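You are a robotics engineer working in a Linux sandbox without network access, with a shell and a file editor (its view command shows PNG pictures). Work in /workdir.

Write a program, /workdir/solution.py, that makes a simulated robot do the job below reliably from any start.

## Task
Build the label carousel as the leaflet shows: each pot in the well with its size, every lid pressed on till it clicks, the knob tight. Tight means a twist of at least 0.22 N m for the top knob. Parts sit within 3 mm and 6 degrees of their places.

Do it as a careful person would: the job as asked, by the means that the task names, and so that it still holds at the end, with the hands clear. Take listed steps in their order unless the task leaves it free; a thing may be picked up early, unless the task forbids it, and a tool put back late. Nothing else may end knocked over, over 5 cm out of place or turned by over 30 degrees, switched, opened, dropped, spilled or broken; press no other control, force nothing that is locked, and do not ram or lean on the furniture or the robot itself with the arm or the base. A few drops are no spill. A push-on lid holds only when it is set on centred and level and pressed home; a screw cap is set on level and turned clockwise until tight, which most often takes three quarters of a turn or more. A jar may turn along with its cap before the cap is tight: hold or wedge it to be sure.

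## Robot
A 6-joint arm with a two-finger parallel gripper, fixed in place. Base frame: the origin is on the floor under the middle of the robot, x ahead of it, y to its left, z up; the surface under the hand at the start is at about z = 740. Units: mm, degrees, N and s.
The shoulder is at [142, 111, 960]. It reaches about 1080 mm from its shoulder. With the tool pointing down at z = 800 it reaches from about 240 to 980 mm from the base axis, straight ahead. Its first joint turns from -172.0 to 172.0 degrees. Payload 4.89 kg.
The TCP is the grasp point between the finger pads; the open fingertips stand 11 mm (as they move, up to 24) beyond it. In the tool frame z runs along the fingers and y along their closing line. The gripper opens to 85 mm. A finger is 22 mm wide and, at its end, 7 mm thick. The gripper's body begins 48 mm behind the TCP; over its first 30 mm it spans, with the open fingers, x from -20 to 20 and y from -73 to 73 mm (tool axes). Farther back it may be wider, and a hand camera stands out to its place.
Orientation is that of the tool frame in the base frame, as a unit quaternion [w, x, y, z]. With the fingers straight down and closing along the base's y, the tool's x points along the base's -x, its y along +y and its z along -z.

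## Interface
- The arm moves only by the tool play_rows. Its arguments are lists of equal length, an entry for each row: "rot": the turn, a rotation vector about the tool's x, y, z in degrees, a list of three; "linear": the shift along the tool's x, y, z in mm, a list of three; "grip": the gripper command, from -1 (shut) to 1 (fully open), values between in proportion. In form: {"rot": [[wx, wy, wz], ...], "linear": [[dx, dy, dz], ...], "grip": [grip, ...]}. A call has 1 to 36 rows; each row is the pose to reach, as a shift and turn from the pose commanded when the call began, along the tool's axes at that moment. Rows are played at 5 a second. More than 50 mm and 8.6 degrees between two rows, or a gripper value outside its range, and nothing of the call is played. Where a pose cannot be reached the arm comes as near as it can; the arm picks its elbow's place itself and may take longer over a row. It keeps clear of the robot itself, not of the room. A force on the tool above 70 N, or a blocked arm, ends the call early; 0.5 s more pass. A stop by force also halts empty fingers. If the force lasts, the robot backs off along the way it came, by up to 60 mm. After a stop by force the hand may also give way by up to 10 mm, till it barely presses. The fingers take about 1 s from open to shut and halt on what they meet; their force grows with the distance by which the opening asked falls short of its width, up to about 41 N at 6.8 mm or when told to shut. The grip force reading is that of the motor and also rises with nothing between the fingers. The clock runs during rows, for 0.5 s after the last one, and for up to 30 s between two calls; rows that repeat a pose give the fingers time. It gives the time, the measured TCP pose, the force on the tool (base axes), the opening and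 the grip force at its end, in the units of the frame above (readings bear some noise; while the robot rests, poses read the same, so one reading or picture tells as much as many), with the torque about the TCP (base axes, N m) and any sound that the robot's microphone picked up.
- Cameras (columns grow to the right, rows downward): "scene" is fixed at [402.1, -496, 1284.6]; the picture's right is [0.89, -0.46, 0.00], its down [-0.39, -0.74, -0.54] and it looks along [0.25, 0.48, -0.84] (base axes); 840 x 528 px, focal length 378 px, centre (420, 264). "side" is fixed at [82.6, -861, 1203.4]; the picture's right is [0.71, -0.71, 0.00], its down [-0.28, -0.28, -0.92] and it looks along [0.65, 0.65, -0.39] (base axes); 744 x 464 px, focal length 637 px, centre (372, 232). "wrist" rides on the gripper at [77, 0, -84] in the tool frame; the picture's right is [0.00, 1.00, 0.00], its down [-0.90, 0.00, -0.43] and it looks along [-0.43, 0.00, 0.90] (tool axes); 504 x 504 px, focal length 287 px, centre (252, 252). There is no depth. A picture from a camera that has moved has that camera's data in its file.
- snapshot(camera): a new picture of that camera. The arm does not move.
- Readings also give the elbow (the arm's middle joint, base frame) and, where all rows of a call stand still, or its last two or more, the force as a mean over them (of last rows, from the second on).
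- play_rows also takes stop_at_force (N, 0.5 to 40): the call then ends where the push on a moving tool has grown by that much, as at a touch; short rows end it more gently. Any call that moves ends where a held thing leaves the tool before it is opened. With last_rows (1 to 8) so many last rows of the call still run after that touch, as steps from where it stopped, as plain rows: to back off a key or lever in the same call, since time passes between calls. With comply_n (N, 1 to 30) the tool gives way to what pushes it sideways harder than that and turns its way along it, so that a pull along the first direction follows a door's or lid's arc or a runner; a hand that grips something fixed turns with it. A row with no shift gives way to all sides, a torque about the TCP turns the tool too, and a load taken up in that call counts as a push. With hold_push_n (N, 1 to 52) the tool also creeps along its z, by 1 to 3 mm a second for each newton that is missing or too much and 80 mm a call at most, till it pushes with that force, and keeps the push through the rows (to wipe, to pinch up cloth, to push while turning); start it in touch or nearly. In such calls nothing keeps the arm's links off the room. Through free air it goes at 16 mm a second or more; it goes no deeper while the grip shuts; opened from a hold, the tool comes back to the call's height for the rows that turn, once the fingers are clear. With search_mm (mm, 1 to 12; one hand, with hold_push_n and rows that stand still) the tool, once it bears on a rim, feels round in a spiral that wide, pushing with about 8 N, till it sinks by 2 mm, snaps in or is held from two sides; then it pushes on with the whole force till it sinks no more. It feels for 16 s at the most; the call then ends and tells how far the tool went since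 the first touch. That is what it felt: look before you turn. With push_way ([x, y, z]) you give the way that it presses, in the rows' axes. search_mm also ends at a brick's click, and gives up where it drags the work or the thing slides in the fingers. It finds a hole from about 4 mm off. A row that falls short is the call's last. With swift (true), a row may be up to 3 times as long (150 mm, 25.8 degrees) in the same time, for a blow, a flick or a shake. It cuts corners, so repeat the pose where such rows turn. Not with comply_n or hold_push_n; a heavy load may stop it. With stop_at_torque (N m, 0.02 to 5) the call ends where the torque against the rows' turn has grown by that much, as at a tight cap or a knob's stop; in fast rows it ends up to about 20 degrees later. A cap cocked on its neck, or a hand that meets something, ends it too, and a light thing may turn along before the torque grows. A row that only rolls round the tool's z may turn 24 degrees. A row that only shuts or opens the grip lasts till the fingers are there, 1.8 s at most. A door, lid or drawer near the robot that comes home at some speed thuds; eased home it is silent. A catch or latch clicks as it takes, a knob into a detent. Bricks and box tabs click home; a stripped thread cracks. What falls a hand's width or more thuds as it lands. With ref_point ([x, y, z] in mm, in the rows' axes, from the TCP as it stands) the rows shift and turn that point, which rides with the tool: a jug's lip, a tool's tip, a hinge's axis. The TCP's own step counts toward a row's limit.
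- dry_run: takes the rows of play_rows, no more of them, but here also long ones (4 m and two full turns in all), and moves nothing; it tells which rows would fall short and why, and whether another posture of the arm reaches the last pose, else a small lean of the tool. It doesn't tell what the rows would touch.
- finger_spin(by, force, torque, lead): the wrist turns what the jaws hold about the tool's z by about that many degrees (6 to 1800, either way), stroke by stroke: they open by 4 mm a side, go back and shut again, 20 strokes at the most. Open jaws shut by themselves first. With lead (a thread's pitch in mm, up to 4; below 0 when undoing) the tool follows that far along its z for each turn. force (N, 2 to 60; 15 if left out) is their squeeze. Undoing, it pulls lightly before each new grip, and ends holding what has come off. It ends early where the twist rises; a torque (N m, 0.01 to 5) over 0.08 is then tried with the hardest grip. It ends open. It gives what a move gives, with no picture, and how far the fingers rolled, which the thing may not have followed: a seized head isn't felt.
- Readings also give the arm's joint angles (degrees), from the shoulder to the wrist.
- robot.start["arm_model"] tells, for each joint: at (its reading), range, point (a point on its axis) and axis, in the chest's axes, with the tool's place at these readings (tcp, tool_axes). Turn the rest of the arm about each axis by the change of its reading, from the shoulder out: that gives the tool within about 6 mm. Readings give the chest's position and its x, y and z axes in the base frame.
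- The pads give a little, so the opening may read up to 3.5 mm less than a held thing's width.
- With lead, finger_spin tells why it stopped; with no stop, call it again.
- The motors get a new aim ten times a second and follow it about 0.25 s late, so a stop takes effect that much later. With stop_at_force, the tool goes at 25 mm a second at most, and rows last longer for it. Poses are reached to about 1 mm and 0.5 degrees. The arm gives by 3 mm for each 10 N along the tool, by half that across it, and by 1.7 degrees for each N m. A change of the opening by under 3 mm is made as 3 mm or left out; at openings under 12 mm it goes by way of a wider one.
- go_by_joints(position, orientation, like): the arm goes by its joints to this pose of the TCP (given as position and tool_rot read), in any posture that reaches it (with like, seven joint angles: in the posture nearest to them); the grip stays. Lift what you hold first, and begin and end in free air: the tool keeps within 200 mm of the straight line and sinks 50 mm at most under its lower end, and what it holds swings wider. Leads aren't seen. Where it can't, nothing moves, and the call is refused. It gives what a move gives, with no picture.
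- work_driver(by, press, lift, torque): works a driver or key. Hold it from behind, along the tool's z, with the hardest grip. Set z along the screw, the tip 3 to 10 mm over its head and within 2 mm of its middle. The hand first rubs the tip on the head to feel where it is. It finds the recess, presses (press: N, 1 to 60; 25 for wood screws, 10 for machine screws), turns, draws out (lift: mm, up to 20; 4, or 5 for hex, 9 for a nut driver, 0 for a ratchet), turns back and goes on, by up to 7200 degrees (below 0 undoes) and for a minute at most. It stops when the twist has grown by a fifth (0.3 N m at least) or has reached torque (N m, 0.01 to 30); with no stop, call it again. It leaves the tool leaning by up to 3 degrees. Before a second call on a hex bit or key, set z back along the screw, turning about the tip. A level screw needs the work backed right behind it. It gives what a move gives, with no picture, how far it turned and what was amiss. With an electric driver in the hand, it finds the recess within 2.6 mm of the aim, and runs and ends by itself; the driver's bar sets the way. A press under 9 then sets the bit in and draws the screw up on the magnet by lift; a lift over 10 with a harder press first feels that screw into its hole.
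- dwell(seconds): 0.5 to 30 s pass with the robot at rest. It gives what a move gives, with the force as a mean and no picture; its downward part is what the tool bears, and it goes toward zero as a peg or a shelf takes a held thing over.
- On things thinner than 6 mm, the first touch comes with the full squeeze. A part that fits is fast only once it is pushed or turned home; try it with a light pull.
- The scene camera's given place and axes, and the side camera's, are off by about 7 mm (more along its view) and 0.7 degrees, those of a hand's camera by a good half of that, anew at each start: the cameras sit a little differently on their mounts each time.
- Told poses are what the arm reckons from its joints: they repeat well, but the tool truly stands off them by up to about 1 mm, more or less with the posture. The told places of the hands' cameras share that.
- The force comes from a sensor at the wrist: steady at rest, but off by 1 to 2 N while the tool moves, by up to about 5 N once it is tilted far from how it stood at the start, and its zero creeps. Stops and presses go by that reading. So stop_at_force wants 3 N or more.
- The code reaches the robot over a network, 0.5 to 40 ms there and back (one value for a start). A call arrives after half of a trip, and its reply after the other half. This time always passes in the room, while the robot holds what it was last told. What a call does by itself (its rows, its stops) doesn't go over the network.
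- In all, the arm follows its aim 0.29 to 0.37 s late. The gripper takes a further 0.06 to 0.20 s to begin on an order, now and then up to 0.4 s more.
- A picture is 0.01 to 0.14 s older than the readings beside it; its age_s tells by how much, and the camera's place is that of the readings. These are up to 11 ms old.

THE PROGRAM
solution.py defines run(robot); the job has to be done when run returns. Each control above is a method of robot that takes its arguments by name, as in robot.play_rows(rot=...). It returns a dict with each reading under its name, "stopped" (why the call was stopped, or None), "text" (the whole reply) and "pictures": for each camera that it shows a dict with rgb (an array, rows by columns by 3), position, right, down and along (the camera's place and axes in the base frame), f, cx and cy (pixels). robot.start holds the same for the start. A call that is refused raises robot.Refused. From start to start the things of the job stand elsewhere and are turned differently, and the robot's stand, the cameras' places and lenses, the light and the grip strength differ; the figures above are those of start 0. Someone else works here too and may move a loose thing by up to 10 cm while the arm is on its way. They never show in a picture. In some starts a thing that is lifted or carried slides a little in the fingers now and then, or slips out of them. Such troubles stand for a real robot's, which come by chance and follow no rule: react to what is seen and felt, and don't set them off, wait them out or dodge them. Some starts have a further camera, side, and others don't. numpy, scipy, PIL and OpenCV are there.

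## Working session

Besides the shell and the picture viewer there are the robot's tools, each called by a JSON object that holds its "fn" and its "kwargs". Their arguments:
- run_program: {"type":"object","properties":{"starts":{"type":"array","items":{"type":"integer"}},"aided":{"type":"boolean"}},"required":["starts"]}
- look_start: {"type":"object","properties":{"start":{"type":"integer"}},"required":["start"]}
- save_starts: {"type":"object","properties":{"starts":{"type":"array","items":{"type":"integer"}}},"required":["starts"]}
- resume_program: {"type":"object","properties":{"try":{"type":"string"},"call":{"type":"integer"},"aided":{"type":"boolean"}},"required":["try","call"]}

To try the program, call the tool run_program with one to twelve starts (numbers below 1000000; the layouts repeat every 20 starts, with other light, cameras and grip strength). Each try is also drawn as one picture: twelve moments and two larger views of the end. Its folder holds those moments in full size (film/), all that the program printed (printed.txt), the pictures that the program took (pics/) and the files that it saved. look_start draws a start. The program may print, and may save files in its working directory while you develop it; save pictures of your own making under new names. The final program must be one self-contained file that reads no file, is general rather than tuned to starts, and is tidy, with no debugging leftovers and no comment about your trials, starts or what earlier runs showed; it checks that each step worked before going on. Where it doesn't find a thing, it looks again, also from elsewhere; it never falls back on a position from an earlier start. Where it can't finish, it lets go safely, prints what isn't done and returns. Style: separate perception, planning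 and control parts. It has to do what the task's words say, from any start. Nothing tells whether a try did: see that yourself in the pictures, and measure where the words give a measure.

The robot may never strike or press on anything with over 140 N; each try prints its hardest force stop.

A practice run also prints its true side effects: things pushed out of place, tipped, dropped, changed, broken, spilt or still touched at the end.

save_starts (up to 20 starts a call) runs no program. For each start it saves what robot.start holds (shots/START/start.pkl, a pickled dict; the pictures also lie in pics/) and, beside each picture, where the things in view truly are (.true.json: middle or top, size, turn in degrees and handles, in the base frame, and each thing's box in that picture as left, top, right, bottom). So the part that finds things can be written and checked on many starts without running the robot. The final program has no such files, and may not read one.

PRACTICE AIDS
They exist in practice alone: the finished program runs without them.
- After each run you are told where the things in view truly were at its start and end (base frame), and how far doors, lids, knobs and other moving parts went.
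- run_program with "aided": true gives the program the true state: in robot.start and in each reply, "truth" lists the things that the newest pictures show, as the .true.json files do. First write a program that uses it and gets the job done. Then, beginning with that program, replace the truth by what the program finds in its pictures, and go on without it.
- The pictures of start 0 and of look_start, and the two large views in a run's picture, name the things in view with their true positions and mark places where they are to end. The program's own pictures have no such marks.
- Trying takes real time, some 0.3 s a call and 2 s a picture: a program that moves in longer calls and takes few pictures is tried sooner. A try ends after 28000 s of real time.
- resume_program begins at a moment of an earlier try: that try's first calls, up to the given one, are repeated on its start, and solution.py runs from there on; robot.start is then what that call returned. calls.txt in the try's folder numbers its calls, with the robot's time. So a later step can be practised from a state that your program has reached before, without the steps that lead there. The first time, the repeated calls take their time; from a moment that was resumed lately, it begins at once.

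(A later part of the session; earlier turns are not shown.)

```bash
cd /workdir; cat src/d_control.py src/e_job.py
```

```text
# ======================================================================================
# CONTROL
# ======================================================================================

QUICK, CAREFUL = 42.0, 25.0
ROWS_PER_CALL = 20
STIFFNESS = 2.0
TOUCH = 4.0


class Setback(Exception):
    """Something went wrong that another attempt may mend."""


class Arm:
    def __init__(self, robot):
        self.robot = robot
        self.reading = robot.start
        self.aim = self.pose
        self.opening = self.gap
        self.heard = ""

    @property
    def pose(self):
        w, x, y, z = self.reading["tool_rot"]
        return unwound(pose_from(self.reading["position"], Rotation.from_quat([x, y, z, w]).as_matrix() @ POINTING_DOWN))

    @property
    def gap(self):
        return self.reading["finger_gap"]

    @property
    def lift(self):
        """The upward force on the hand."""
        return self.reading.get("mean force", self.reading["wrist_force"])[2]

    def accept(self, reading):
        self.reading = reading
        self.heard += " ".join(line for line in reading["text"].splitlines() if line.startswith("heard"))

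    def play(self, poses, **options):
        """Plays poses as rows; tells why the call ended early, if it did."""
        axes = axes_of(self.aim) @ POINTING_DOWN
        self.accept(self.robot.play_rows(
            rot=[turn_vector(axes.T @ axes_of(pose) @ POINTING_DOWN).tolist() for pose in poses],
            linear=[(axes.T @ (pose[:3] - self.aim[:3])).tolist() for pose in poses],
            grip=[float(np.clip(2 * self.opening / FULL_OPENING - 1, -1, 1))] * len(poses), **options))
        self.aim = self.pose if self.reading["stopped"] else poses[-1]
        return self.reading["stopped"]

    def follow(self, corners, stride, **options):
        poses, last = [], self.aim
        for corner in map(unwound, corners):
            if np.abs(corner - last).max() > 0.05:
                poses += steps_between(last, corner, stride) + [corner]
                last = corner
        poses.append(last)
        for rows in np.array_split(poses, -(-len(poses) // ROWS_PER_CALL)):
            if self.play(list(rows), **options):
                break
        return self.reading["stopped"]

    def move(self, *corners, stride=QUICK):
        """Moves through free air."""
        stopped = self.follow(corners, stride)
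        if stopped:
            raise Setback(f"the move was stopped ({stopped})")
        error = self.pose - self.aim
        self.aim = self.aim + np.where(np.abs(error) > 2.0, 1.0, 0.3) * error

    def feel_to(self, *corners, force=TOUCH):
        """Moves slowly; True if it ended at a touch."""
        return bool(self.follow(corners, 5.0, stop_at_force=force))

    def set_opening(self, opening):
        self.opening = opening
        self.play([self.aim])

    def push(self, force, rows, **options):
        """Presses down with a force, then eases off; gives the pose while it pressed."""
        unloaded = self.lift
        self.play([self.aim] * rows, hold_push_n=force, **options)
        pressed = self.aim = self.pose
        self.play([raised(pressed, max(self.lift - unloaded, 0.0) / STIFFNESS)] * 2)
        self.aim = self.pose
        return pressed

    def twist(self):
        return self.reading["ft_torque"][2]

    def spin(self, by, torque):
        """Screws down what is between the fingers; True if the twist rose to the torque."""
        self.accept(self.robot.finger_spin(by=by, force=30, torque=torque, lead=THREAD_PITCH))
        self.aim, self.opening = self.pose, self.gap
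        return "twist" in self.reading["text"]


# ======================================================================================
# THE JOB
# ======================================================================================

ATTEMPTS = 7
KNOB_TWIST = 0.4


class Unfinished(Exception):
    """The job cannot be taken any further."""


class Builder:
    def __init__(self, robot):
        self.arm, self.eyes, self.bench = Arm(robot), Eyes(robot), Bench()
        self.held = None    # the part in the fingers
        self.hold = None    # its pose in the hand's frame
        self.sighted = None  # that pose as the pictures show it
        self.vacated = []   # places where parts have stood
        self.closed = set()  # colours of the pots whose lids have clicked

    # ---------------------------------------------------------------- moving and looking

    def travel(self, goal):
        load = self.held.solids(self.hold) if self.held else ()
        shape = hand_shape(max(self.arm.gap, self.arm.opening), load)
        route = plan_route(self.arm.aim, goal, shape, self.bench.obstacles(self.held), self.bench.foot)
        self.arm.move(*route, stride=CAREFUL if self.held else QUICK)

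    def picture(self):
        return self.eyes.hand_picture(self.arm.pose, self.arm.gap)

    def look_from(self, view):
        self.travel(view)
        return self.picture()

    def spot_foot(self):
        """A first, rough sighting of the foot: by the fixed cameras, else by turning the hand camera."""
        def pictures():
            yield from self.eyes.fixed_pictures()
            start = self.arm.aim
            for turn in (0.0, -70.0, 70.0, 140.0):
                self.arm.move(compose(turned_to(start, arm_heading(start) + turn), np.array([0, 0, 0, 0, 0, -20.0])))
                yield self.picture()

        for picture in pictures():
            sighting = find_plate(picture, FOOT_OUTLINE, FOOT_PLATE, TABLE_Z, ARM_AXIS, 1000.0, foot_solids)
            if sighting is not None and sighting.support > FAIR_SUPPORT:
                return pose_at([*sighting.pose[:2], TABLE_Z], sighting.pose[3])
        raise Setback("the foot is not to be seen")

    def find_foot(self):
        """Finds the foot, and with it how the hand camera sits on its mount."""
        self.bench.foot = self.spot_foot()
        first = self.look_from(view_of(self.bench.foot, self.bench.foot[3], 260.0))
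        if not self.bench.search_carousel(first):
            raise Setback("the foot is not where it was seen")
        pictures = [first] + [self.look_from(view) for view in calibration_views(self.bench.foot)]
        sighting = self.eyes.calibrate(pictures, self.bench.foot)
        if min(fit([p], FOOT_OUTLINE, sighting.pose, (0.3, 0.3, 0, 0, 0, 0), foot_solids(sighting.pose), (2,)).support
               for p in pictures) < FAIR_SUPPORT:
            raise Setback("the pictures of the foot do not agree")
        self.bench.foot = sighting.pose

    def survey(self):
        for view in survey_views(self.bench.foot):
            picture = self.look_from(view)
            self.bench.update(picture)
            if self.bench.lid_tray is None:
                self.bench.find_lid_tray(picture)
            if all(part.pose is not None for part in self.bench.parts):
                return

    def find_carousel(self):
        self.arm.opening = FULL_OPENING
        for turn, height in ((0.0, 170.0), (-50.0, 230.0), (50.0, 230.0)):
            top = raised(self.bench.foot, self.bench.top_plate()[2])
            picture = self.look_from(view_of(top, top[3] + turn, height))
            if self.bench.track_carousel(picture) or self.bench.search_carousel(picture):
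                return
        raise Setback("the carousel is not to be seen")

    def sightings(self, part):
        """Looks for a part from ever new places; gives each picture that shows it."""
        bench = self.bench
        levels = bench.table + np.array([4.0, 16.0, 28.0, 42.0, 54.0, 72.0, 84.0, 100.0, 112.0])
        for view in search_views(bench.foot if part.pose is None else part.pose, bench.foot):
            picture = self.look_from(view)
            part.sure = False
            bench.update(picture)
            if part.sure or bench.search(picture, part, levels, 7.0, 10.0):
                yield picture

    # ---------------------------------------------------------------- taking and setting down

    def pick(self, part, wanted_turn):
        """Takes a part between the fingers, without lifting it yet."""
        failed_turns = []
        for overview in self.sightings(part):
            grasp = self.hover_over(part, overview, wanted_turn, failed_turns)
            if grasp is None:
                continue
            if self.close_on(part, grasp):
                return
            failed_turns.append(grasp.pose[3])
            self.arm.set_opening(grasp.opening)
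            self.arm.move(grasp.hover)
        raise Setback(f"the {part} could not be {'taken' if failed_turns else 'found'}")

    def hover_over(self, part, overview, wanted_turn, failed_turns):
        """Looks at a part from just over it; gives the grasp that fits what is seen there, or None."""
        for _ in range(2):
            planned_for = part.pose
            grasp = plan_grasp(part, self.bench.obstacles(part), wanted_turn, failed_turns)
            if grasp is None:
                return None
            self.arm.opening = grasp.opening
            if not self.bench.measure([overview, self.look_from(grasp.hover)], part):
                return None
            change = part.pose - planned_for
            if np.all(np.abs(change) < (3.0, 3.0, 4.0, 3.0, 2.0, 2.0)):
                shift = change * (1, 1, 1, 0, 0, 0)
                return Grasp(grasp.pose + shift, grasp.opening, grasp.hover + shift)
        return None

    def close_on(self, part, grasp):
        if self.arm.feel_to(grasp.hover, grasp.pose):
            return False
        width = 2 * part.kind.radius
        self.arm.set_opening(width - part.kind.squeeze)
        if abs(self.arm.gap - width) > 2.5:
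            return False
        picture = self.picture()
        hand = picture.hand_pose()
        settled = fit([picture], part.outline, part.pose, part.spread(3), reaches=(8, 4, 2))
        if settled.support > FAIR_SUPPORT:
            part.pose = settled.pose
        if part.kind is not TIER:
            part.pose = turned_to(part.pose, hand[3])
        self.held, self.hold = part, compose(inverse(hand), part.pose)
        self.sighted = pose_in_hand(picture, part, self.hold).pose
        if tilt_of(part.pose) == 0.0 and part.pose[2] <= self.bench.table + TRAY_FLOOR:
            self.vacated.append(part.pose)
        return True

    def holds(self):
        return self.held is not None and abs(self.arm.gap - 2 * self.held.kind.radius) < 3.0

    def require_hold(self):
        if not self.holds():
            raise Setback(f"the {self.held} has slipped out")

    def check_hold(self):
        """Looks at the held part; True if it has slid in the fingers."""
        self.require_hold()
        sighting = pose_in_hand(self.picture(), self.held, self.sighted)
        change = sighting.pose - self.sighted
        if sighting.support < 0.35 or np.all(np.abs(change) < (0.8, 1.0, 1.5, 1.0, 2.0, 2.0)):
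            return False
        self.hold, self.sighted = self.hold + change, sighting.pose
        return True

    def hand_for(self, pose):
        return compose(pose, inverse(self.hold))

    def height_over(self, pose):
        return compose(self.arm.pose, self.hold)[2] - pose[2]

    def bring_over(self, pose, height):
        for _ in range(3):
            self.travel(self.hand_for(raised(pose, height)))
            if not self.check_hold():
                return

    def lower_onto(self, pose, tolerance, push=8.0):
        """Lowers the held part till it bears; if it bears too high, feels round for the way in."""
        goal = self.hand_for(pose)
        if not self.arm.feel_to(raised(goal, self.height_over(pose)), raised(goal, -7.0)):
            raise Setback(f"the {self.held} met nothing to stand on")
        self.require_hold()
        self.arm.play([raised(self.arm.aim, -2.5)] * 2)
        for _ in range(2):
            if self.height_over(pose) > tolerance:
                self.arm.push(push, 5, search_mm=3)
        if self.height_over(pose) > tolerance:
            raise Setback(f"the {self.held} does not go in")

    def release(self):
        part, self.held = self.held, None
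        part.pose = compose(self.arm.pose, self.hold)
        self.arm.set_opening(2 * (part.kind.radius + part.kind.slack))
        self.arm.move(raised(self.arm.aim, part.kind.height - part.kind.grip_height + 12.0))

    def put_aside(self):
        part = self.held
        part.pose = compose(self.arm.pose, self.hold)
        place = spare_place(part, self.vacated, self.bench.obstacles(part))
        if place is None:
            raise Unfinished(f"there is no room to put the {part} down")
        place = turned_to(place, part.pose[3])
        self.bring_over(place, 20.0)
        self.arm.feel_to(self.hand_for(raised(place, -7.0)))
        self.release()
        part.pose = place

    def take(self, part, turn):
        """Picks a part so that it sits straight in the hand; one at the edge of the reach is first brought nearer."""
        self.pick(part, turn)
        if tilt_of(self.hold) > 8.0:
            self.put_aside()
            self.pick(part, turn)

    def inspect(self, part, seat, height=90.0):
        """Looks at a part that was set in, and books it as built in if it sits right."""
        bench = self.bench
        for turn in (0.0, -40.0, 40.0):
            picture = self.look_from(view_of(compose(bench.foot, seat), bench.foot[3] + seat[3] + turn, height))
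            if part.kind is not TIER:
                bench.track_carousel(picture)
            place, solids = compose(bench.foot, seat), bench.solids(part, sure_only=True)
            sighting = fit([picture], part.outline, place, part.spread(3, 3, 4), solids, (6, 3, 2))
            if sighting.support > FAIR_SUPPORT and abs(sighting.pose[2] - place[2]) < 3.0 and tilt_of(sighting.pose) < 5.0:
                upright = fit([picture], part.outline, pose_at([*sighting.pose[:2], place[2]], sighting.pose[3]),
                              part.spread(2), solids, (3, 2)).pose
                if level_distance(upright, place) < 3.0:
                    part.pose, part.sure, part.seat = upright, True, compose(inverse(bench.foot), upright)
                    return
        raise Setback(f"the {part} does not sit in its place")

    # ---------------------------------------------------------------- the leaflet's steps

    @staticmethod
    def well_seat(colour):
        """A well in the foot's frame, turned as the hand has to be to clear the post or the knob."""
        if colour in LOWER_WELLS:
            return pose_at(well_offset(LOWER_WELLS.index(colour)) + FOOT_PLATE * UP)
        index = UPPER_WELLS.index(colour)
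        return pose_at(well_offset(index) + (TIER_SEAT + TIER_PLATE) * UP, -45.0 if index % 2 else 45.0)

    def set_in(self, part, seat, hover, tolerance):
        self.take(part, self.bench.foot[3] + seat[3])
        place = compose(self.bench.foot, seat)
        self.bring_over(place, hover)
        self.lower_onto(place, tolerance)

    def set_pot(self, colour):
        pot, seat = self.bench.pots[colour], self.well_seat(colour)
        self.set_in(pot, seat, WELL_DEPTH + ROOM_BELOW, 2.5)
        self.release()
        self.inspect(pot, seat)

    def close_pot(self, colour):
        bench = self.bench
        if colour not in self.closed:
            lid = min((lid for lid in bench.lids if lid.seat is None),
                      key=lambda lid: (lid.sure, np.inf if lid.pose is None else level_distance(lid.pose, ARM_AXIS)))
            seat = turned_to(raised(bench.pots[colour].seat, LID_SEAT), self.well_seat(colour)[3])
            self.arm.heard = ""
            self.set_in(lid, seat, 20.0, 3.0)
            self.release()
            if not self.press_lid(compose(bench.foot, seat)):
                lid.sure = False
                raise Setback("the lid did not click")
            lid.pose, lid.seat = compose(bench.foot, seat), seat
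            self.closed.add(colour)
        self.find_carousel()

    def press_lid(self, place):
        """Presses on a lid with the shut fingers, harder each time; True once it has clicked."""
        arm, touching = self.arm, raised(place, LID.height + fingertip_depth(0.0))
        arm.set_opening(0.0)
        arm.feel_to(raised(touching, 8.0), raised(touching, -6.0))
        for force in (28.0, 40.0, 52.0):
            if "snap" not in arm.heard:
                arm.push(force, 6)
        arm.follow([raised(touching, 15.0)], QUICK)
        return "snap" in arm.heard

    def set_tier(self):
        seat = pose_at(TIER_SEAT * UP)
        self.set_in(self.bench.tier, seat, STUD_TOP - TIER_SEAT + ROOM_BELOW, 2.5)
        self.release()
        self.inspect(self.bench.tier, seat, 150.0)

    def set_collar(self):
        seat = pose_at(COLLAR_SEAT * UP)
        self.set_in(self.bench.collar, seat, STUD_TOP - COLLAR_SEAT + ROOM_BELOW, 3.0)
        self.release()
        self.inspect(self.bench.collar, seat)

    def screw_knob(self):
        bench, arm = self.bench, self.arm
        self.set_in(bench.knob, pose_at((STUD_TOP - 2.0) * UP), 16.0, 1.2)
        arm.play(steps_between(arm.aim, turned_to(arm.aim, arm.aim[3] - 150.0), CAREFUL, 20.0), hold_push_n=4)
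        arm.aim = arm.pose
        arm.play([raised(arm.aim, 4.0)] * 3)
        arm.play([raised(arm.aim, -3.0)] * 2)
        self.held = None
        if not any(arm.spin(720, KNOB_TWIST) for _ in range(6)):
            raise Setback("the knob does not get tight")
        arm.set_opening(0.0)
        arm.play([turned_to(arm.aim, arm.aim[3] - k) for k in range(2, 21, 2)], stop_at_torque=0.35)
        arm.set_opening(50.0)
        arm.move(raised(arm.aim, 30.0))
        self.inspect(bench.knob, pose_at(KNOB_SEAT * UP))
        self.find_carousel()

    def recover(self):
        """Brings the hand up and empties it, and looks whether the carousel still stands where it did."""
        arm, part = self.arm, self.held
        if part is not None and not self.holds():
            part.pose = pose_at([*compose(arm.pose, self.hold)[:2], self.bench.table])
            part.sure, self.held = False, None
        if self.held is not None:
            self.put_aside()
        if self.bench.foot is not None:
            self.find_carousel()

    def persist(self, name, step):
        for attempt in range(ATTEMPTS):
            try:
                if attempt:
                    self.recover()
                return step()
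            except Setback as setback:
                print(f"{name}: {setback}")
        raise Unfinished(f"{ATTEMPTS} attempts failed")

    def steps(self):
        def pots_and_lids(colours):
            return ([(f"{colour} pot", partial(self.set_pot, colour)) for colour in colours]
                    + [(f"lid of the {colour} pot", partial(self.close_pot, colour)) for colour in colours])
        return ([("finding the foot", self.find_foot), ("finding the parts", self.survey)]
                + pots_and_lids(("blue", "green", "red", "yellow"))
                + [("upper tier", self.set_tier), ("collar", self.set_collar), ("knob", self.screw_knob)]
                + pots_and_lids(("pink", "purple", "teal", "orange")))

    def withdraw(self):
        """Puts down what is held and takes the hand well clear."""
        if self.held is not None:
            self.recover()
        self.arm.move(within_reach(raised(self.arm.aim, max(TABLE_Z + 260.0 - self.arm.aim[2], 0.0))))


def run(robot):
    builder = Builder(robot)
    steps = builder.steps()
    try:
        while steps:
            builder.persist(*steps[0])
            steps.pop(0)
    except (Unfinished, robot.Refused) as reason:
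        print(f"Stopped: {reason}. Not done: {', '.join(name for name, _ in steps)}.")
    else:
        print("The carousel is built.")
    try:
        builder.withdraw()
    except (Setback, Unfinished, robot.Refused) as reason:
        print(f"The hand could not withdraw: {reason}.")
```

```bash
cd /workdir; cat dev/trace.py dev/build.sh; awk '/===== lid of the blue/,/===== lid of the red/' runs/013_start0/log.txt | cut -c1-260
```

```text
# ---- development tracing (not part of the final program)
import time as _time, pickle as _pickle, sys as _sys, traceback as _tb
np.set_printoptions(precision=1, suppress=True, linewidth=220)
_log = open("log.txt", "w")
_state = {"n": 0, "calls": 0, "clock": 0.0, "b": None}
def _say(*a):
    print(f"[{_state['calls']:3d} {_state['clock']:6.1f}]", *a, file=_log, flush=True)
class _Proxy:
    def __init__(s, r): s._r = r; s.start = r.start; s.Refused = r.Refused
    def __getattr__(s, name):
        f = getattr(s._r, name)
        def call(**kw):
            try: r = f(**kw)
            except s.Refused as e:
                _say("REFUSED", name, e); raise
            _state["calls"] += 1
            if name == "snapshot":
                _say("  snap", kw["camera"]); return r
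            _state["clock"] = r["clock"]
            w, x, y, z = r["tool_rot"]
            p = pose_from(r["position"], Rotation.from_quat([x, y, z, w]).as_matrix() @ POINTING_DOWN)
            extra = [l[:150] for l in r["text"].split("\n") if not l.startswith(("clock", "position", "tool_rot", "wrist_force", "mean force", "ft_torque", "finger_gap", "gripper_force", "joint", "elbow", "chest"))]
            opt = {k: v for k, v in kw.items() if k not in ("rot", "linear", "grip")}
            _say(f"  {name[:4]} n{len(kw.get('rot', []))}", opt or "", p, "F", r.get("mean force", r["wrist_force"]), "Tz", r["ft_torque"][2], "gap", r["finger_gap"], r["gripper_force"], *extra)
            return r
        return call
def _wrap(owner, name, show):
    f = getattr(owner, name) if not isinstance(owner, dict) else owner[name]
    def g(*a, **k):
        t = _time.process_time(); r = f(*a, **k); m = show(r, *a, **k)
        if m is not None: _say(name, m, f"({_time.process_time() - t:.1f}s)")
        return r
    owner.__setitem__(name, g) if isinstance(owner, dict) else setattr(owner, name, g)
def _fitshow(r, pics, outline, pose, spread, *a, **k):
    caller = _sys._getframe(2).f_code.co_name
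    if caller in ("update", "search", "<listcomp>", "find_upright", "find_lid_tray"): return None
    return f"<{caller}> pics{[getattr(p, 'number', '') for p in pics]} {r.pose} d{r.pose - pose} s{r.support:.2f}"
_wrap(globals(), "fit", _fitshow)
def _picshow(r, eyes, hand, opening):
    r.number = _state["calls"]; b = _state["b"]
    _pickle.dump(dict(n=r.number, data=dict(rgb=cv2.imencode(".png", r.raw)[1], position=r.told_eye, right=r.told_axes[:, 0], down=r.told_axes[:, 1], along=r.told_axes[:, 2], f=r.focal, cx=r.centre[0] + .5, cy=r.centre[1] + .5), on_hand=r.on_hand, opening=opening, gains=r.lens.gains, mount=r.lens.mount, foot=b.bench.foot, parts=[(p.pose, p.sure, p.seat) for p in b.bench.parts], held=None if b.held is None else b.bench.parts.index(b.held), hold=b.hold, tray=b.bench.lid_tray), _pics); _pics.flush()
_pics = open("pics.pkl", "wb")
_wrap(Eyes, "hand_picture", _picshow)
_wrap(Eyes, "calibrate", lambda r, e, *a: f"mount {np.round(e.lenses['wrist'].mount, 2).tolist()} gains {np.round(e.lenses['wrist'].gains * 255, 2).tolist()}")
_wrap(Bench, "search", lambda r, b, pic, part, levels, *a: f"{part} {part.pose} levels {len(levels)}" if r else (f"{part} NOT FOUND wide" if len(levels) > 1 else None))
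_wrap(Bench, "update", lambda r, b, pic: "unsure: " + ",".join(str(p) for p in b.loose() if not p.sure))
_wrap(Bench, "find_lid_tray", lambda r, b, pic: f"{b.lid_tray}")
_wrap(globals(), "plan_grasp", lambda r, part, obst, *a: f"{part} at {part.pose} -> {r and r.pose} open {r and r.opening} room {r and round(room_at(r.pose, hand_shape(r.opening), obst), 1)}")
_wrap(Builder, "close_on", lambda r, b, part, *a: f"{part} {r} hold {b.hold}")
_wrap(Builder, "check_hold", lambda r, b: f"SLID hold {b.hold}" if r else None)
_wrap(Builder, "height_over", lambda r, b, pose: f"{r:.1f} off {compose(b.arm.pose, b.hold)[:2] - pose[:2]}")
_wrap(Builder, "inspect", lambda r, b, part, seat, *a: f"{part} seat {part.seat} off {part.seat[:2] - seat[:2]}")
_persist, _init, _run, _print = Builder.persist, Builder.__init__, run, print
def _p(self, name, step):
    _say("=====", name); _persist(self, name, step)
    if name == globals().get("STOP_AFTER"): raise Unfinished("trial ends")
def _i(self, robot): _init(self, robot); _state["b"] = self
Builder.persist, Builder.__init__ = _p, _i
def print(*a, **k):
    _print(*a, **k)
    if "file" not in k: _say("PRINT", *a)
def run(robot):
    try: _run(_Proxy(robot))
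    except Exception: _say(_tb.format_exc()); raise
    _print("clock", _state["clock"], "calls", _state["calls"], "cpu", round(_time.process_time()))
#!/bin/bash
# build.sh [final | extra python line]
cd /workdir
cat src/a_head.py <(echo) src/b_perception.py src/b_world.py src/c_planning.py src/d_control.py src/e_job.py > tmp/clean.py
if [ "$1" = final ]; then cp tmp/clean.py solution.py; else cat tmp/clean.py dev/trace.py > solution.py; [ -n "$1" ] && echo "$1" >> solution.py; fi
python -m py_compile solution.py && wc -l tmp/clean.py
[ 88  138.5] ===== lid of the blue pot
[ 89  141.1]   play n9  [ 571.1 -466.6  893.4   -3.7   -0.1    0. ] F [0.01, 0.41, -0.22] Tz 0.01 gap 60.5 0.1
[ 90  141.1]   snap wrist
[ 90  141.1] update unsure:  (0.1s)
[ 90  141.1] plan_grasp lid at [ 619.  -469.3  743.3    0.     0.     0. ] -> [ 619.  -469.3  766.5   -3.8    0.     0. ] open 63.0 room 16.5 (0.1s)
[ 91  142.9]   play n5  [ 618.5 -469.2  787.    -3.7   -0.1    0. ] F [0.6, 0.34, -0.46] Tz 0.0 gap 63.3 0.1
[ 92  142.9]   snap wrist
[ 92  142.9] fit <measure> pics[90, 92] [ 618.9 -469.2  743.8    0.    -0.1   -0.3] d[-0.   0.1  0.5  0.  -0.1 -0.3] s0.97 (0.0s)
[ 92  142.9] fit <measure> pics[90, 92] [ 619.2 -469.2  743.4    0.     0.     0. ] d[ 0.3 -0.   0.   0.   0.   0. ] s0.97 (0.0s)
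[ 92  142.9] fit <measure> pics[92] [ 619.3 -469.2  743.4    0.     0.     0. ] d[0.1 0.  0.  0.  0.  0. ] s0.99 (0.0s)
[ 93  145.5]   play n9 {'stop_at_force': 4.0} [ 619.3 -469.3  766.2   -3.7   -0.1    0. ] F [0.09, 0.47, -0.14] Tz 0.01 gap 63.3 0.1
[ 94  147.5]   play n1  [ 619.3 -469.4  766.4   -3.7   -0.1    0. ] F [0.07, 0.46, 0.02] Tz 0.01 gap 52.8 24.3
[ 95  147.5]   snap wrist
[ 95  147.5] fit <close_on> pics[95] [ 619.  -469.8  743.4    0.     0.     0. ] d[-0.2 -0.6  0.   0.   0.   0. ] s1.00 (0.0s)
[ 95  147.5] fit <pose_in_hand> pics[95] [ -0.3  -0.3 -22.8  -0.    0.   -0.1] d[-0.2  0.   0.3  0.  -0.1 -0.1] s1.00 (0.0s)
[ 95  147.5] close_on lid True hold [ -0.1  -0.4 -23.   -0.    0.1  -0. ] (0.0s)
[ 96  151.7]   play n17  [ 677.5 -265.3  825.5   -3.7   -0.1    0. ] F [0.24, 0.64, -0.22] Tz 0.0 gap 52.8 24.5
[ 97  151.7]   snap wrist
[ 97  151.7] fit <pose_in_hand> pics[97] [ -0.4  -0.4 -22.7  -0.   -0.1  -0.2] d[-0.  -0.   0.1  0.  -0.1 -0.1] s0.82 (0.0s)
[ 97  151.7] height_over 20.1 off [0.6 0. ] (0.0s)
[ 98  153.9]   play n10 {'stop_at_force': 4.0} [ 677.4 -266.3  806.6   -3.7   -0.1    0. ] F [0.2, 0.4, 0.9] Tz 0.0 gap 52.8 24.4 stopped in row 9: the force on the tool changed by as much as was asked; the commanded pose now lies on the row's line, as far alo
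[ 99  155.0]   play n2  [ 677.5 -266.4  806.4   -3.7   -0.1   -0.1] F [-0.4, 1.0, 6.4] Tz 0.01 gap 52.8 24.3
[ 99  155.0] height_over 1.0 off [ 0.6 -1.1] (0.0s)
[ 99  155.0] height_over 1.0 off [ 0.6 -1.1] (0.0s)
[ 99  155.0] height_over 1.0 off [ 0.6 -1.1] (0.0s)
[100  156.6]   play n1  [ 677.5 -266.4  806.6   -3.7   -0.1    0. ] F [0.02, 0.71, 0.19] Tz 0.0 gap 63.7 0.0
[101  157.9]   play n3  [ 677.2 -266.2  822.9   -3.7   -0.1    0. ] F [0.06, 0.97, -0.22] Tz -0.01 gap 63.7 0.0
[102  159.6]   play n1  [ 677.3 -266.2  822.9   -3.7   -0.1    0. ] F [0.15, 0.93, -0.38] Tz -0.02 gap 0.0 31.1
[103  161.2]   play n7 {'stop_at_force': 4.0} [ 676.8 -266.1  818.2   -3.7   -0.1    0. ] F [0.8, 0.7, 1.2] Tz -0.01 gap 0.0 31.5 stopped in row 6: the force on the tool changed by as much as was asked; the commanded pose now lies on the row's line, as far alo
[104  163.2]   play n6 {'hold_push_n': 28.0} [ 677.1 -266.2  816.    -3.7   -0.2   -0.1] F [-3.87, 4.08, 20.81] Tz 0.0 gap 0.0 31.4 heard: snap
[105  164.3]   play n2  [ 677.  -265.9  816.8   -3.7   -0.1    0. ] F [-1.8, 3.0, 8.0] Tz 0.01 gap 0.0 30.7
[106  165.6]   play n3  [ 677.  -265.8  828.1   -3.7   -0.1    0. ] F [-0.25, 0.77, -0.47] Tz -0.01 gap 0.0 30.6
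[107  167.9]   play n8  [ 581.8 -219.6  906.    -3.8    0.     0. ] F [-0.47, 0.68, -0.35] Tz -0.01 gap 85.0 0.1
[108  167.9]   snap wrist
[108  167.9] fit <track_carousel> pics[108] [ 640.4 -222.6  739.4   -4.     0.     0. ] d[ 0.3  0.6  0.  -0.2  0.   0. ] s0.19 (0.0s)
[108  167.9] fit <find_plate> pics[108] [ 632.5 -219.2  737.    -2.     0.     0. ] d[ 2.9 -0.9 -2.4 -2.   0.   0. ] s0.72 (0.0s)
[108  167.9] ===== lid of the green pot
[109  171.5]   play n7  [ 658.3 -392.8  892.7   -2.4   -0.    -0.1] F [0.54, 0.1, -0.29] Tz -0.01 gap 85.0 0.0
[110  171.5]   snap wrist
[110  171.5] update unsure:  (0.1s)
[110  171.5] plan_grasp lid at [ 705.1 -394.2  743.3    0.     0.     0. ] -> [ 705.1 -394.2  766.5   20.5    0.     0. ] open 63.0 room 4.9 (0.1s)
[111  173.4]   play n5  [ 705.  -394.   787.    20.5    0.    -0.2] F [0.28, 0.08, -0.29] Tz 0.01 gap 63.3 0.1
[112  173.4]   snap wrist
[112  173.4] fit <measure> pics[110, 112] [ 705.4 -394.1  743.9    0.     0.1   -0.3] d[ 0.2  0.1  0.6  0.   0.1 -0.3] s0.97 (0.0s)
[112  173.4] fit <measure> pics[110, 112] [ 705.6 -394.   743.4    0.     0.     0. ] d[0.3 0.1 0.  0.  0.  0. ] s0.97 (0.0s)
[112  173.4] fit <measure> pics[112] [ 705.8 -393.9  743.4    0.     0.     0. ] d[0.2 0.1 0.  0.  0.  0. ] s0.99 (0.0s)
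[113  176.0]   play n9 {'stop_at_force': 4.0} [ 705.7 -394.5  766.2   20.5    0.    -0.2] F [0.35, 0.79, 0.06] Tz 0.01 gap 63.3 0.1
[114  178.0]   play n1  [ 705.7 -394.6  766.4   20.5    0.    -0.2] F [0.29, 0.74, 0.21] Tz 0.0 gap 52.5 24.5
[115  178.0]   snap wrist
[115  178.0] fit <close_on> pics[115] [ 705.8 -394.5  743.4    0.     0.     0. ] d[ 0.  -0.6  0.   0.   0.   0. ] s0.99 (0.0s)
[115  178.0] fit <pose_in_hand> pics[115] [ -0.1  -0.3 -22.6   0.    0.    0.1] d[-0.3  0.   0.4  0.  -0.  -0.1] s1.00 (0.0s)
[115  178.0] close_on lid True hold [  0.2  -0.4 -23.    0.    0.    0.2] (0.1s)
[116  182.0]   play n16  [ 590.5 -257.2  825.2   -1.9   -0.1   -0.2] F [-0.01, 0.56, -0.45] Tz 0.0 gap 52.5 23.5
[117  182.0]   snap wrist
[117  182.0] fit <pose_in_hand> pics[117] [ -0.1  -0.4 -22.6   0.   -0.    0.1] d[ 0.  -0.1  0.   0.  -0.   0. ] s0.95 (0.0s)
[117  182.0] height_over 19.8 off [-0.6 -0.3] (0.0s)
[118  184.2]   play n10 {'stop_at_force': 4.0} [ 591.1 -257.3  806.2   -1.9   -0.1   -0.2] F [-0.2, 0.4, 1.0] Tz 0.0 gap 52.5 23.7 stopped in row 9: the force on the tool changed by as much as was asked; the commanded pose now lies on the row's line, as far al
[119  185.3]   play n2  [ 591.1 -257.3  806.    -1.9   -0.1   -0.2] F [-0.9, 1.1, 4.3] Tz 0.01 gap 52.5 23.2
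[119  185.3] height_over 0.6 off [-0.  -0.4] (0.0s)
[119  185.3] height_over 0.6 off [-0.  -0.4] (0.0s)
[119  185.3] height_over 0.6 off [-0.  -0.4] (0.0s)
[120  187.1]   play n1  [ 591.1 -257.3  806.2   -1.9   -0.1   -0.2] F [-0.68, 0.61, -0.15] Tz 0.01 gap 63.7 0.0
[121  188.4]   play n3  [ 591.  -257.2  823.1   -1.9   -0.1   -0.2] F [0.18, 0.64, -0.29] Tz -0.02 gap 63.7 0.1
[122  190.1]   play n1  [ 591.  -257.2  823.1   -1.9   -0.1   -0.2] F [0.35, 0.54, -0.53] Tz -0.01 gap 0.0 31.4
[123  191.7]   play n7 {'stop_at_force': 4.0} [ 591.6 -257.7  818.2   -1.9    0.1    0.2] F [0.3, 0.6, 1.4] Tz 0.01 gap 0.0 31.2 stopped in row 6: the force on the tool changed by as much as was asked; the commanded pose now lies on the row's line, as far alon
[124  193.7]   play n6 {'hold_push_n': 28.0} [ 591.8 -258.5  816.1   -1.9   -0.    -0.1] F [-1.44, 2.7, 21.05] Tz 0.01 gap 0.0 31.0 heard: snap
[125  194.8]   play n2  [ 591.8 -258.2  816.7   -1.8    0.1    0.1] F [1.3, 0.9, 6.1] Tz 0.0 gap 0.0 30.8
[126  196.1]   play n3  [ 591.  -256.8  829.    -1.9    0.1    0.3] F [-0.04, 0.53, -0.45] Tz -0.02 gap 0.0 31.2
[127  198.2]   play n7  [ 574.1 -216.5  906.2   -1.9    0.1    0.1] F [-0.12, 1.01, -0.27] Tz -0.01 gap 84.7 0.1
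[128  198.2]   snap wrist
[128  198.2] fit <track_carousel> pics[128] [ 632.4 -219.3  739.4   -2.2    0.     0. ] d[-0.1 -0.1  0.  -0.2  0.   0. ] s0.73 (0.0s)
[128  198.2] ===== lid of the red pot
```

```bash
cd /workdir; cat dev/off.py dev/v.py; ls runs; awk '/===== lid of the orange/,0' runs/013_start0/log.txt | cut -c1-220
```

```text
import pickle,json,glob,time,sys,os
exec(''.join(open(f'/workdir/src/{n}.py').read() for n in 'a_head b_perception b_world c_planning d_control e_job'.split()))
np.set_printoptions(precision=2,suppress=True,linewidth=200)
def qR(q): return Rotation.from_quat([q[1],q[2],q[3],q[0]]).as_matrix()
def rundir(r): return sorted(glob.glob(f'/workdir/runs/{int(r):03d}_*'))[0] if str(r).isdigit() else r
def records(r):
    f=open(rundir(r)+'/pics.pkl','rb'); out={}
    while True:
        try: d=pickle.load(f)
        except EOFError: return out
        out[d['n']]=d
def revive(d,lens=None):
    if lens is None: lens=Lens(); lens.gains=d['gains']; lens.mount=d['mount'].copy()
    data=dict(d['data']); data['rgb']=cv2.imdecode(data['rgb'],1)
    p=Picture(data,lens,d['on_hand'],d['opening']); b=Bench(); b.foot=d['foot']; b.lid_tray=d['tray']
    for part,(pose,sure,seat) in zip(b.parts,d['parts']): part.pose,part.sure,part.seat=pose,sure,seat
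    p.number=d['n']
    return p,b
def draw(pic,items=(),S=2,crop=None,mask=False):
    im=cv2.resize(pic.raw,None,fx=S,fy=S,interpolation=cv2.INTER_CUBIC).copy()
    if mask:
        m=cv2.resize(pic.image('free'),None,fx=S,fy=S,interpolation=cv2.INTER_NEAREST)==0; im[m,0]=np.clip(im[m,0].astype(int)+50,0,255)
    for it in items:
        o,pose=it[:2]; sol=it[2] if len(it)>2 else ()
        m=match_edges(pic,o,pose,2,sol); ax=axes_of(pose); P=pose[:3]+o.points@ax.T; px=pic.project(P)
        sh=facing(o,P,o.outward@ax.T,pic.camera()[0])&~hidden(P,pic.camera()[0],sol); good=np.zeros(len(P),bool); good[m.index[np.abs(edge_errors(pic,o,pose,m))<1.2]]=True
        for p,g in zip(px[sh],good[sh]):
            if np.abs(p).max()<5000: cv2.circle(im,tuple(np.round(((p+.5)*S-.5)*16).astype(int).tolist()),16,(0,255,0) if g else (255,0,255),-1,cv2.LINE_AA,4)
    if crop: im=im[int(crop[1]*S):int(crop[3]*S),int(crop[0]*S):int(crop[2]*S)]
    return np.ascontiguousarray(im)
def sheet(ims,cols,out='/workdir/tmp/a.png',labels=None):
    H=max(i.shape[0] for i in ims);W=max(i.shape[1] for i in ims)
    ims=[cv2.copyMakeBorder(i,0,H-i.shape[0],0,W-i.shape[1],0) for i in ims]
    for i,l in zip(ims,labels or []): cv2.putText(i,str(l),(4,14),0,.5,(255,255,0),1)
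    while len(ims)%cols: ims.append(ims[0]*0)
    cv2.imwrite(out,np.vstack([np.hstack(ims[i:i+cols]) for i in range(0,len(ims),cols)])[...,::-1])
# v.py run scale cols n... : pictures with the believed parts drawn (env PLAIN=1: nothing drawn, CROP)
exec(open('/workdir/dev/off.py').read())
R=records(sys.argv[1]); S=float(sys.argv[2]); ims=[]; ns=[int(n) for n in sys.argv[4:]]
crop=tuple(map(int,os.environ['CROP'].split(','))) if 'CROP' in os.environ else None
for n in ns:
    p,b=revive(R[n]); items=[]
    if not os.environ.get('PLAIN'):
        o,_,h=b.top_plate(); items=[(o,raised(b.foot,h),b.solids())]
        for i,q in enumerate(b.parts):
            if i==R[n]['held']: items.append((q.outline,compose(p.hand_pose(),R[n]['hold'])))
            elif q.pose is not None: items.append((q.outline,q.pose,b.solids(q)))
    ims.append(draw(p,items,S,crop))
sheet(ims,int(sys.argv[3]),labels=ns)
003_start0
004_start0
005_start0
006_start0
007_start0
008_start0
009_start0
010_start0
011_start0
012_start0
012_start2
012_start5
013_start0
013_start2
[360  757.4] ===== lid of the orange pot
[361  761.0]   play n14  [ 723.8 -560.5  892.7   -3.7    0.1    0.2] F [-0.03, 0.1, -0.92] Tz 0.01 gap 84.7 0.0
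[362  761.0]   snap wrist
[362  761.0] update unsure:  (0.0s)
[362  761.0] plan_grasp lid at [ 772.  -563.9  743.5    0.     0.     0. ] -> [ 771.7 -563.4  769.1  -48.8  -13.5  -11.9] open 63.0 room 8.9 (0.1s)
[363  763.6]   play n9  [ 770.7 -563.7  789.3  -48.8  -13.4  -11.8] F [0.22, -0.22, -1.06] Tz 0.04 gap 62.6 0.0
[364  763.6]   snap wrist
[364  763.6] fit <measure> pics[362, 364] [ 772.4 -563.8  743.3    0.    -0.4   -0.5] d[ 0.4  0.1 -0.2  0.  -0.4 -0.5] s0.99 (0.0s)
[364  763.6] fit <measure> pics[362, 364] [ 772.3 -563.7  743.4    0.     0.     0. ] d[-0.1  0.1  0.   0.   0.   0. ] s0.99 (0.0s)
[364  763.6] fit <measure> pics[364] [ 772.4 -563.7  743.4    0.     0.     0. ] d[0.1 0.1 0.  0.  0.  0. ] s1.00 (0.0s)
[365  766.1]   play n9 {'stop_at_force': 4.0} [ 771.2 -562.9  768.7  -48.8  -13.4  -11.8] F [-0.61, 0.16, -1.5] Tz 0.02 gap 62.6 0.1
[366  767.5]   play n1  [ 771.2 -562.9  768.8  -48.8  -13.4  -11.8] F [-0.62, 0.26, -1.51] Tz 0.06 gap 51.1 19.7
[367  767.5]   snap wrist
[367  767.5] fit <close_on> pics[367] [ 771.8 -564.5  743.4    0.     0.     0. ] d[-0.6 -0.8  0.   0.   0.   0. ] s0.98 (0.0s)
[367  767.5] fit <pose_in_hand> pics[367] [ -6.7  -0.4 -24.1   0.   -0.1  17.5] d[-0.3  0.1  0.3  0.  -0.1 -0.4] s0.94 (0.0s)
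[367  767.5] close_on lid True hold [ -6.4  -0.4 -24.4   0.    0.   17.9] (0.1s)
[368  769.4]   play n6  [ 691.2 -555.2  788.5  -48.8  -13.4  -11.8] F [-0.03, 0.15, -1.74] Tz -0.03 gap 51.1 19.2
[369  769.4]   snap wrist
[369  769.4] fit <pose_in_hand> pics[369] [ -6.6  -0.4 -24.3   0.   -0.1  17.4] d[ 0.1 -0.  -0.2  0.  -0.  -0.1] s0.87 (0.0s)
[370  771.4]   play n8 {'stop_at_force': 4.0} [ 691.6 -556.5  768.7  -48.8  -13.6  -11.8] F [-0.2, -0.2, -0.8] Tz 0.04 gap 51.1 19.4 stopped in row 7: the force on the tool changed by as much as was asked; the commanded 
[371  772.7]   play n1  [ 691.6 -556.5  768.7  -48.8  -13.6  -11.8] F [-0.07, -0.06, -1.02] Tz 0.04 gap 63.3 0.0
[372  774.0]   play n3  [ 691.5 -556.4  787.6  -48.8  -13.6  -11.8] F [-0.32, 0.06, -2.01] Tz 0.0 gap 63.3 0.0
[373  776.5]   play n9  [ 645.5 -553.9  893.4   -3.7    0.2    0.1] F [-0.29, 1.05, -0.52] Tz -0.01 gap 63.3 0.0
[374  776.5]   snap wrist
[374  776.5] update unsure:  (0.0s)
[374  776.5] plan_grasp lid at [ 691.4 -558.2  743.4  -48.8    0.     0. ] -> [ 691.4 -558.2  766.5  -48.8    0.     0. ] open 63.0 room 8.1 (0.1s)
[375  778.9]   play n8  [ 691.4 -558.   787.3  -48.7    0.1   -0. ] F [0.15, 0.65, -0.18] Tz 0.0 gap 63.3 0.0
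[376  778.9]   snap wrist
[376  778.9] fit <measure> pics[374, 376] [ 692.4 -558.2  742.9  -48.8   -0.9   -1.1] d[ 1.   0.  -0.5  0.  -0.9 -1.1] s0.98 (0.0s)
[376  778.9] fit <measure> pics[374, 376] [ 692.1 -558.   743.4  -48.8    0.     0. ] d[-0.3  0.2  0.   0.   0.   0. ] s0.97 (0.0s)
[376  778.9] fit <measure> pics[376] [ 692.3 -557.9  743.4  -48.8    0.     0. ] d[0.2 0.1 0.  0.  0.  0. ] s1.00 (0.0s)
[377  781.5]   play n9 {'stop_at_force': 4.0} [ 692.6 -558.   766.4  -48.7    0.1   -0. ] F [-0.35, 0.76, -0.01] Tz 0.01 gap 63.3 0.0
[378  783.5]   play n1  [ 692.6 -558.   766.5  -48.7    0.1   -0. ] F [-0.11, 0.53, -0.08] Tz 0.01 gap 50.8 19.2
[379  783.5]   snap wrist
[379  783.5] fit <close_on> pics[379] [ 692.  -558.1  743.4  -48.8    0.     0. ] d[-0.3 -0.3  0.   0.   0.   0. ] s0.95 (0.0s)
[379  783.5] fit <pose_in_hand> pics[379] [ -1.1  -0.3 -22.6   0.   -0.1  -0.4] d[-0.4 -0.1  0.5  0.  -0.  -0.4] s0.96 (0.0s)
[379  783.5] close_on lid True hold [ -0.7  -0.2 -23.1   0.   -0.   -0. ] (0.0s)
[380  787.1]   play n14  [ 644.8 -392.4  915.2  -48.7    0.1   -0. ] F [-0.4, 0.6, -0.9] Tz 0.01 gap 50.8 20.1
[381  790.6]   play n14  [ 582.6 -179.8  880.2  -48.7    0.1   -0. ] F [0.21, 0.73, -0.33] Tz 0.01 gap 50.8 19.7
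[382  790.6]   snap wrist
[382  790.6] fit <pose_in_hand> pics[382] [ -0.9  -0.3 -22.7   0.   -0.1  -0.5] d[ 0.1 -0.1 -0.1  0.  -0.1 -0.1] s0.83 (0.0s)
[382  790.6] height_over 19.3 off [-0.2  0.1] (0.0s)
[383  792.7]   play n10 {'stop_at_force': 4.0} [ 583.1 -179.7  864.5  -48.7    0.1   -0. ] F [0.1, 0.6, 0.7] Tz 0.01 gap 50.8 20.2 stopped in row 8: the force on the tool changed by as much as was asked; the commanded po
[384  793.9]   play n2  [ 583.  -179.7  862.5  -48.7    0.1   -0. ] F [0.0, 1.0, 0.8] Tz 0.02 gap 50.8 20.3
[384  793.9] height_over 1.6 off [0.2 0.2] (0.0s)
[384  793.9] height_over 1.6 off [0.2 0.2] (0.0s)
[384  793.9] height_over 1.6 off [0.2 0.2] (0.0s)
[385  795.0]   play n1  [ 583.  -179.7  862.5  -49.     0.1   -0. ] F [0.07, 0.75, 0.37] Tz 0.01 gap 63.3 0.0
[386  796.3]   play n3  [ 583.  -179.8  881.6  -49.     0.1   -0. ] F [-0.2, 0.67, -0.36] Tz -0.01 gap 63.3 0.0
[387  798.2]   play n1  [ 583.  -179.8  881.6  -49.     0.1   -0. ] F [-0.22, 0.51, -0.45] Tz -0.01 gap 0.0 22.0
[388  799.8]   play n7 {'stop_at_force': 4.0} [ 582.2 -180.2  874.1  -49.     0.1   -0. ] F [0.7, 0.5, 1.6] Tz 0.01 gap 0.0 31.0 stopped in row 6: the force on the tool changed by as much as was asked; the commanded pose
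[389  801.7]   play n6 {'hold_push_n': 28.0} [ 582.  -180.2  872.2  -49.     0.    -0.3] F [-3.74, 3.49, 21.33] Tz 0.01 gap 0.0 30.7 heard: snap
[390  802.8]   play n2  [ 582.  -180.2  872.7  -49.     0.1   -0. ] F [-0.5, 1.4, 5.6] Tz 0.01 gap 0.0 30.6
[391  804.1]   play n3  [ 582.1 -179.4  884.6  -49.     0.1   -0. ] F [-0.42, 0.38, -0.38] Tz -0.03 gap 0.0 22.0
[392  806.4]   play n8  [ 560.1 -216.5  972.3   -3.9    0.1    0.2] F [-0.22, 0.46, -0.33] Tz 0.0 gap 84.7 0.0
[393  806.4]   snap wrist
[393  806.4] fit <track_carousel> pics[393] [ 617.5 -220.9  804.9   -3.6    0.     0. ] d[-0.6 -0.2  0.   0.2  0.   0. ] s0.80 (0.0s)
[393  806.4] PRINT The carousel is built.
[394  807.8]   play n3  [ 560.1 -216.1  999.5   -4.     0.1    0.2] F [-0.23, 0.71, -0.41] Tz 0.0 gap 84.7 0.1
```

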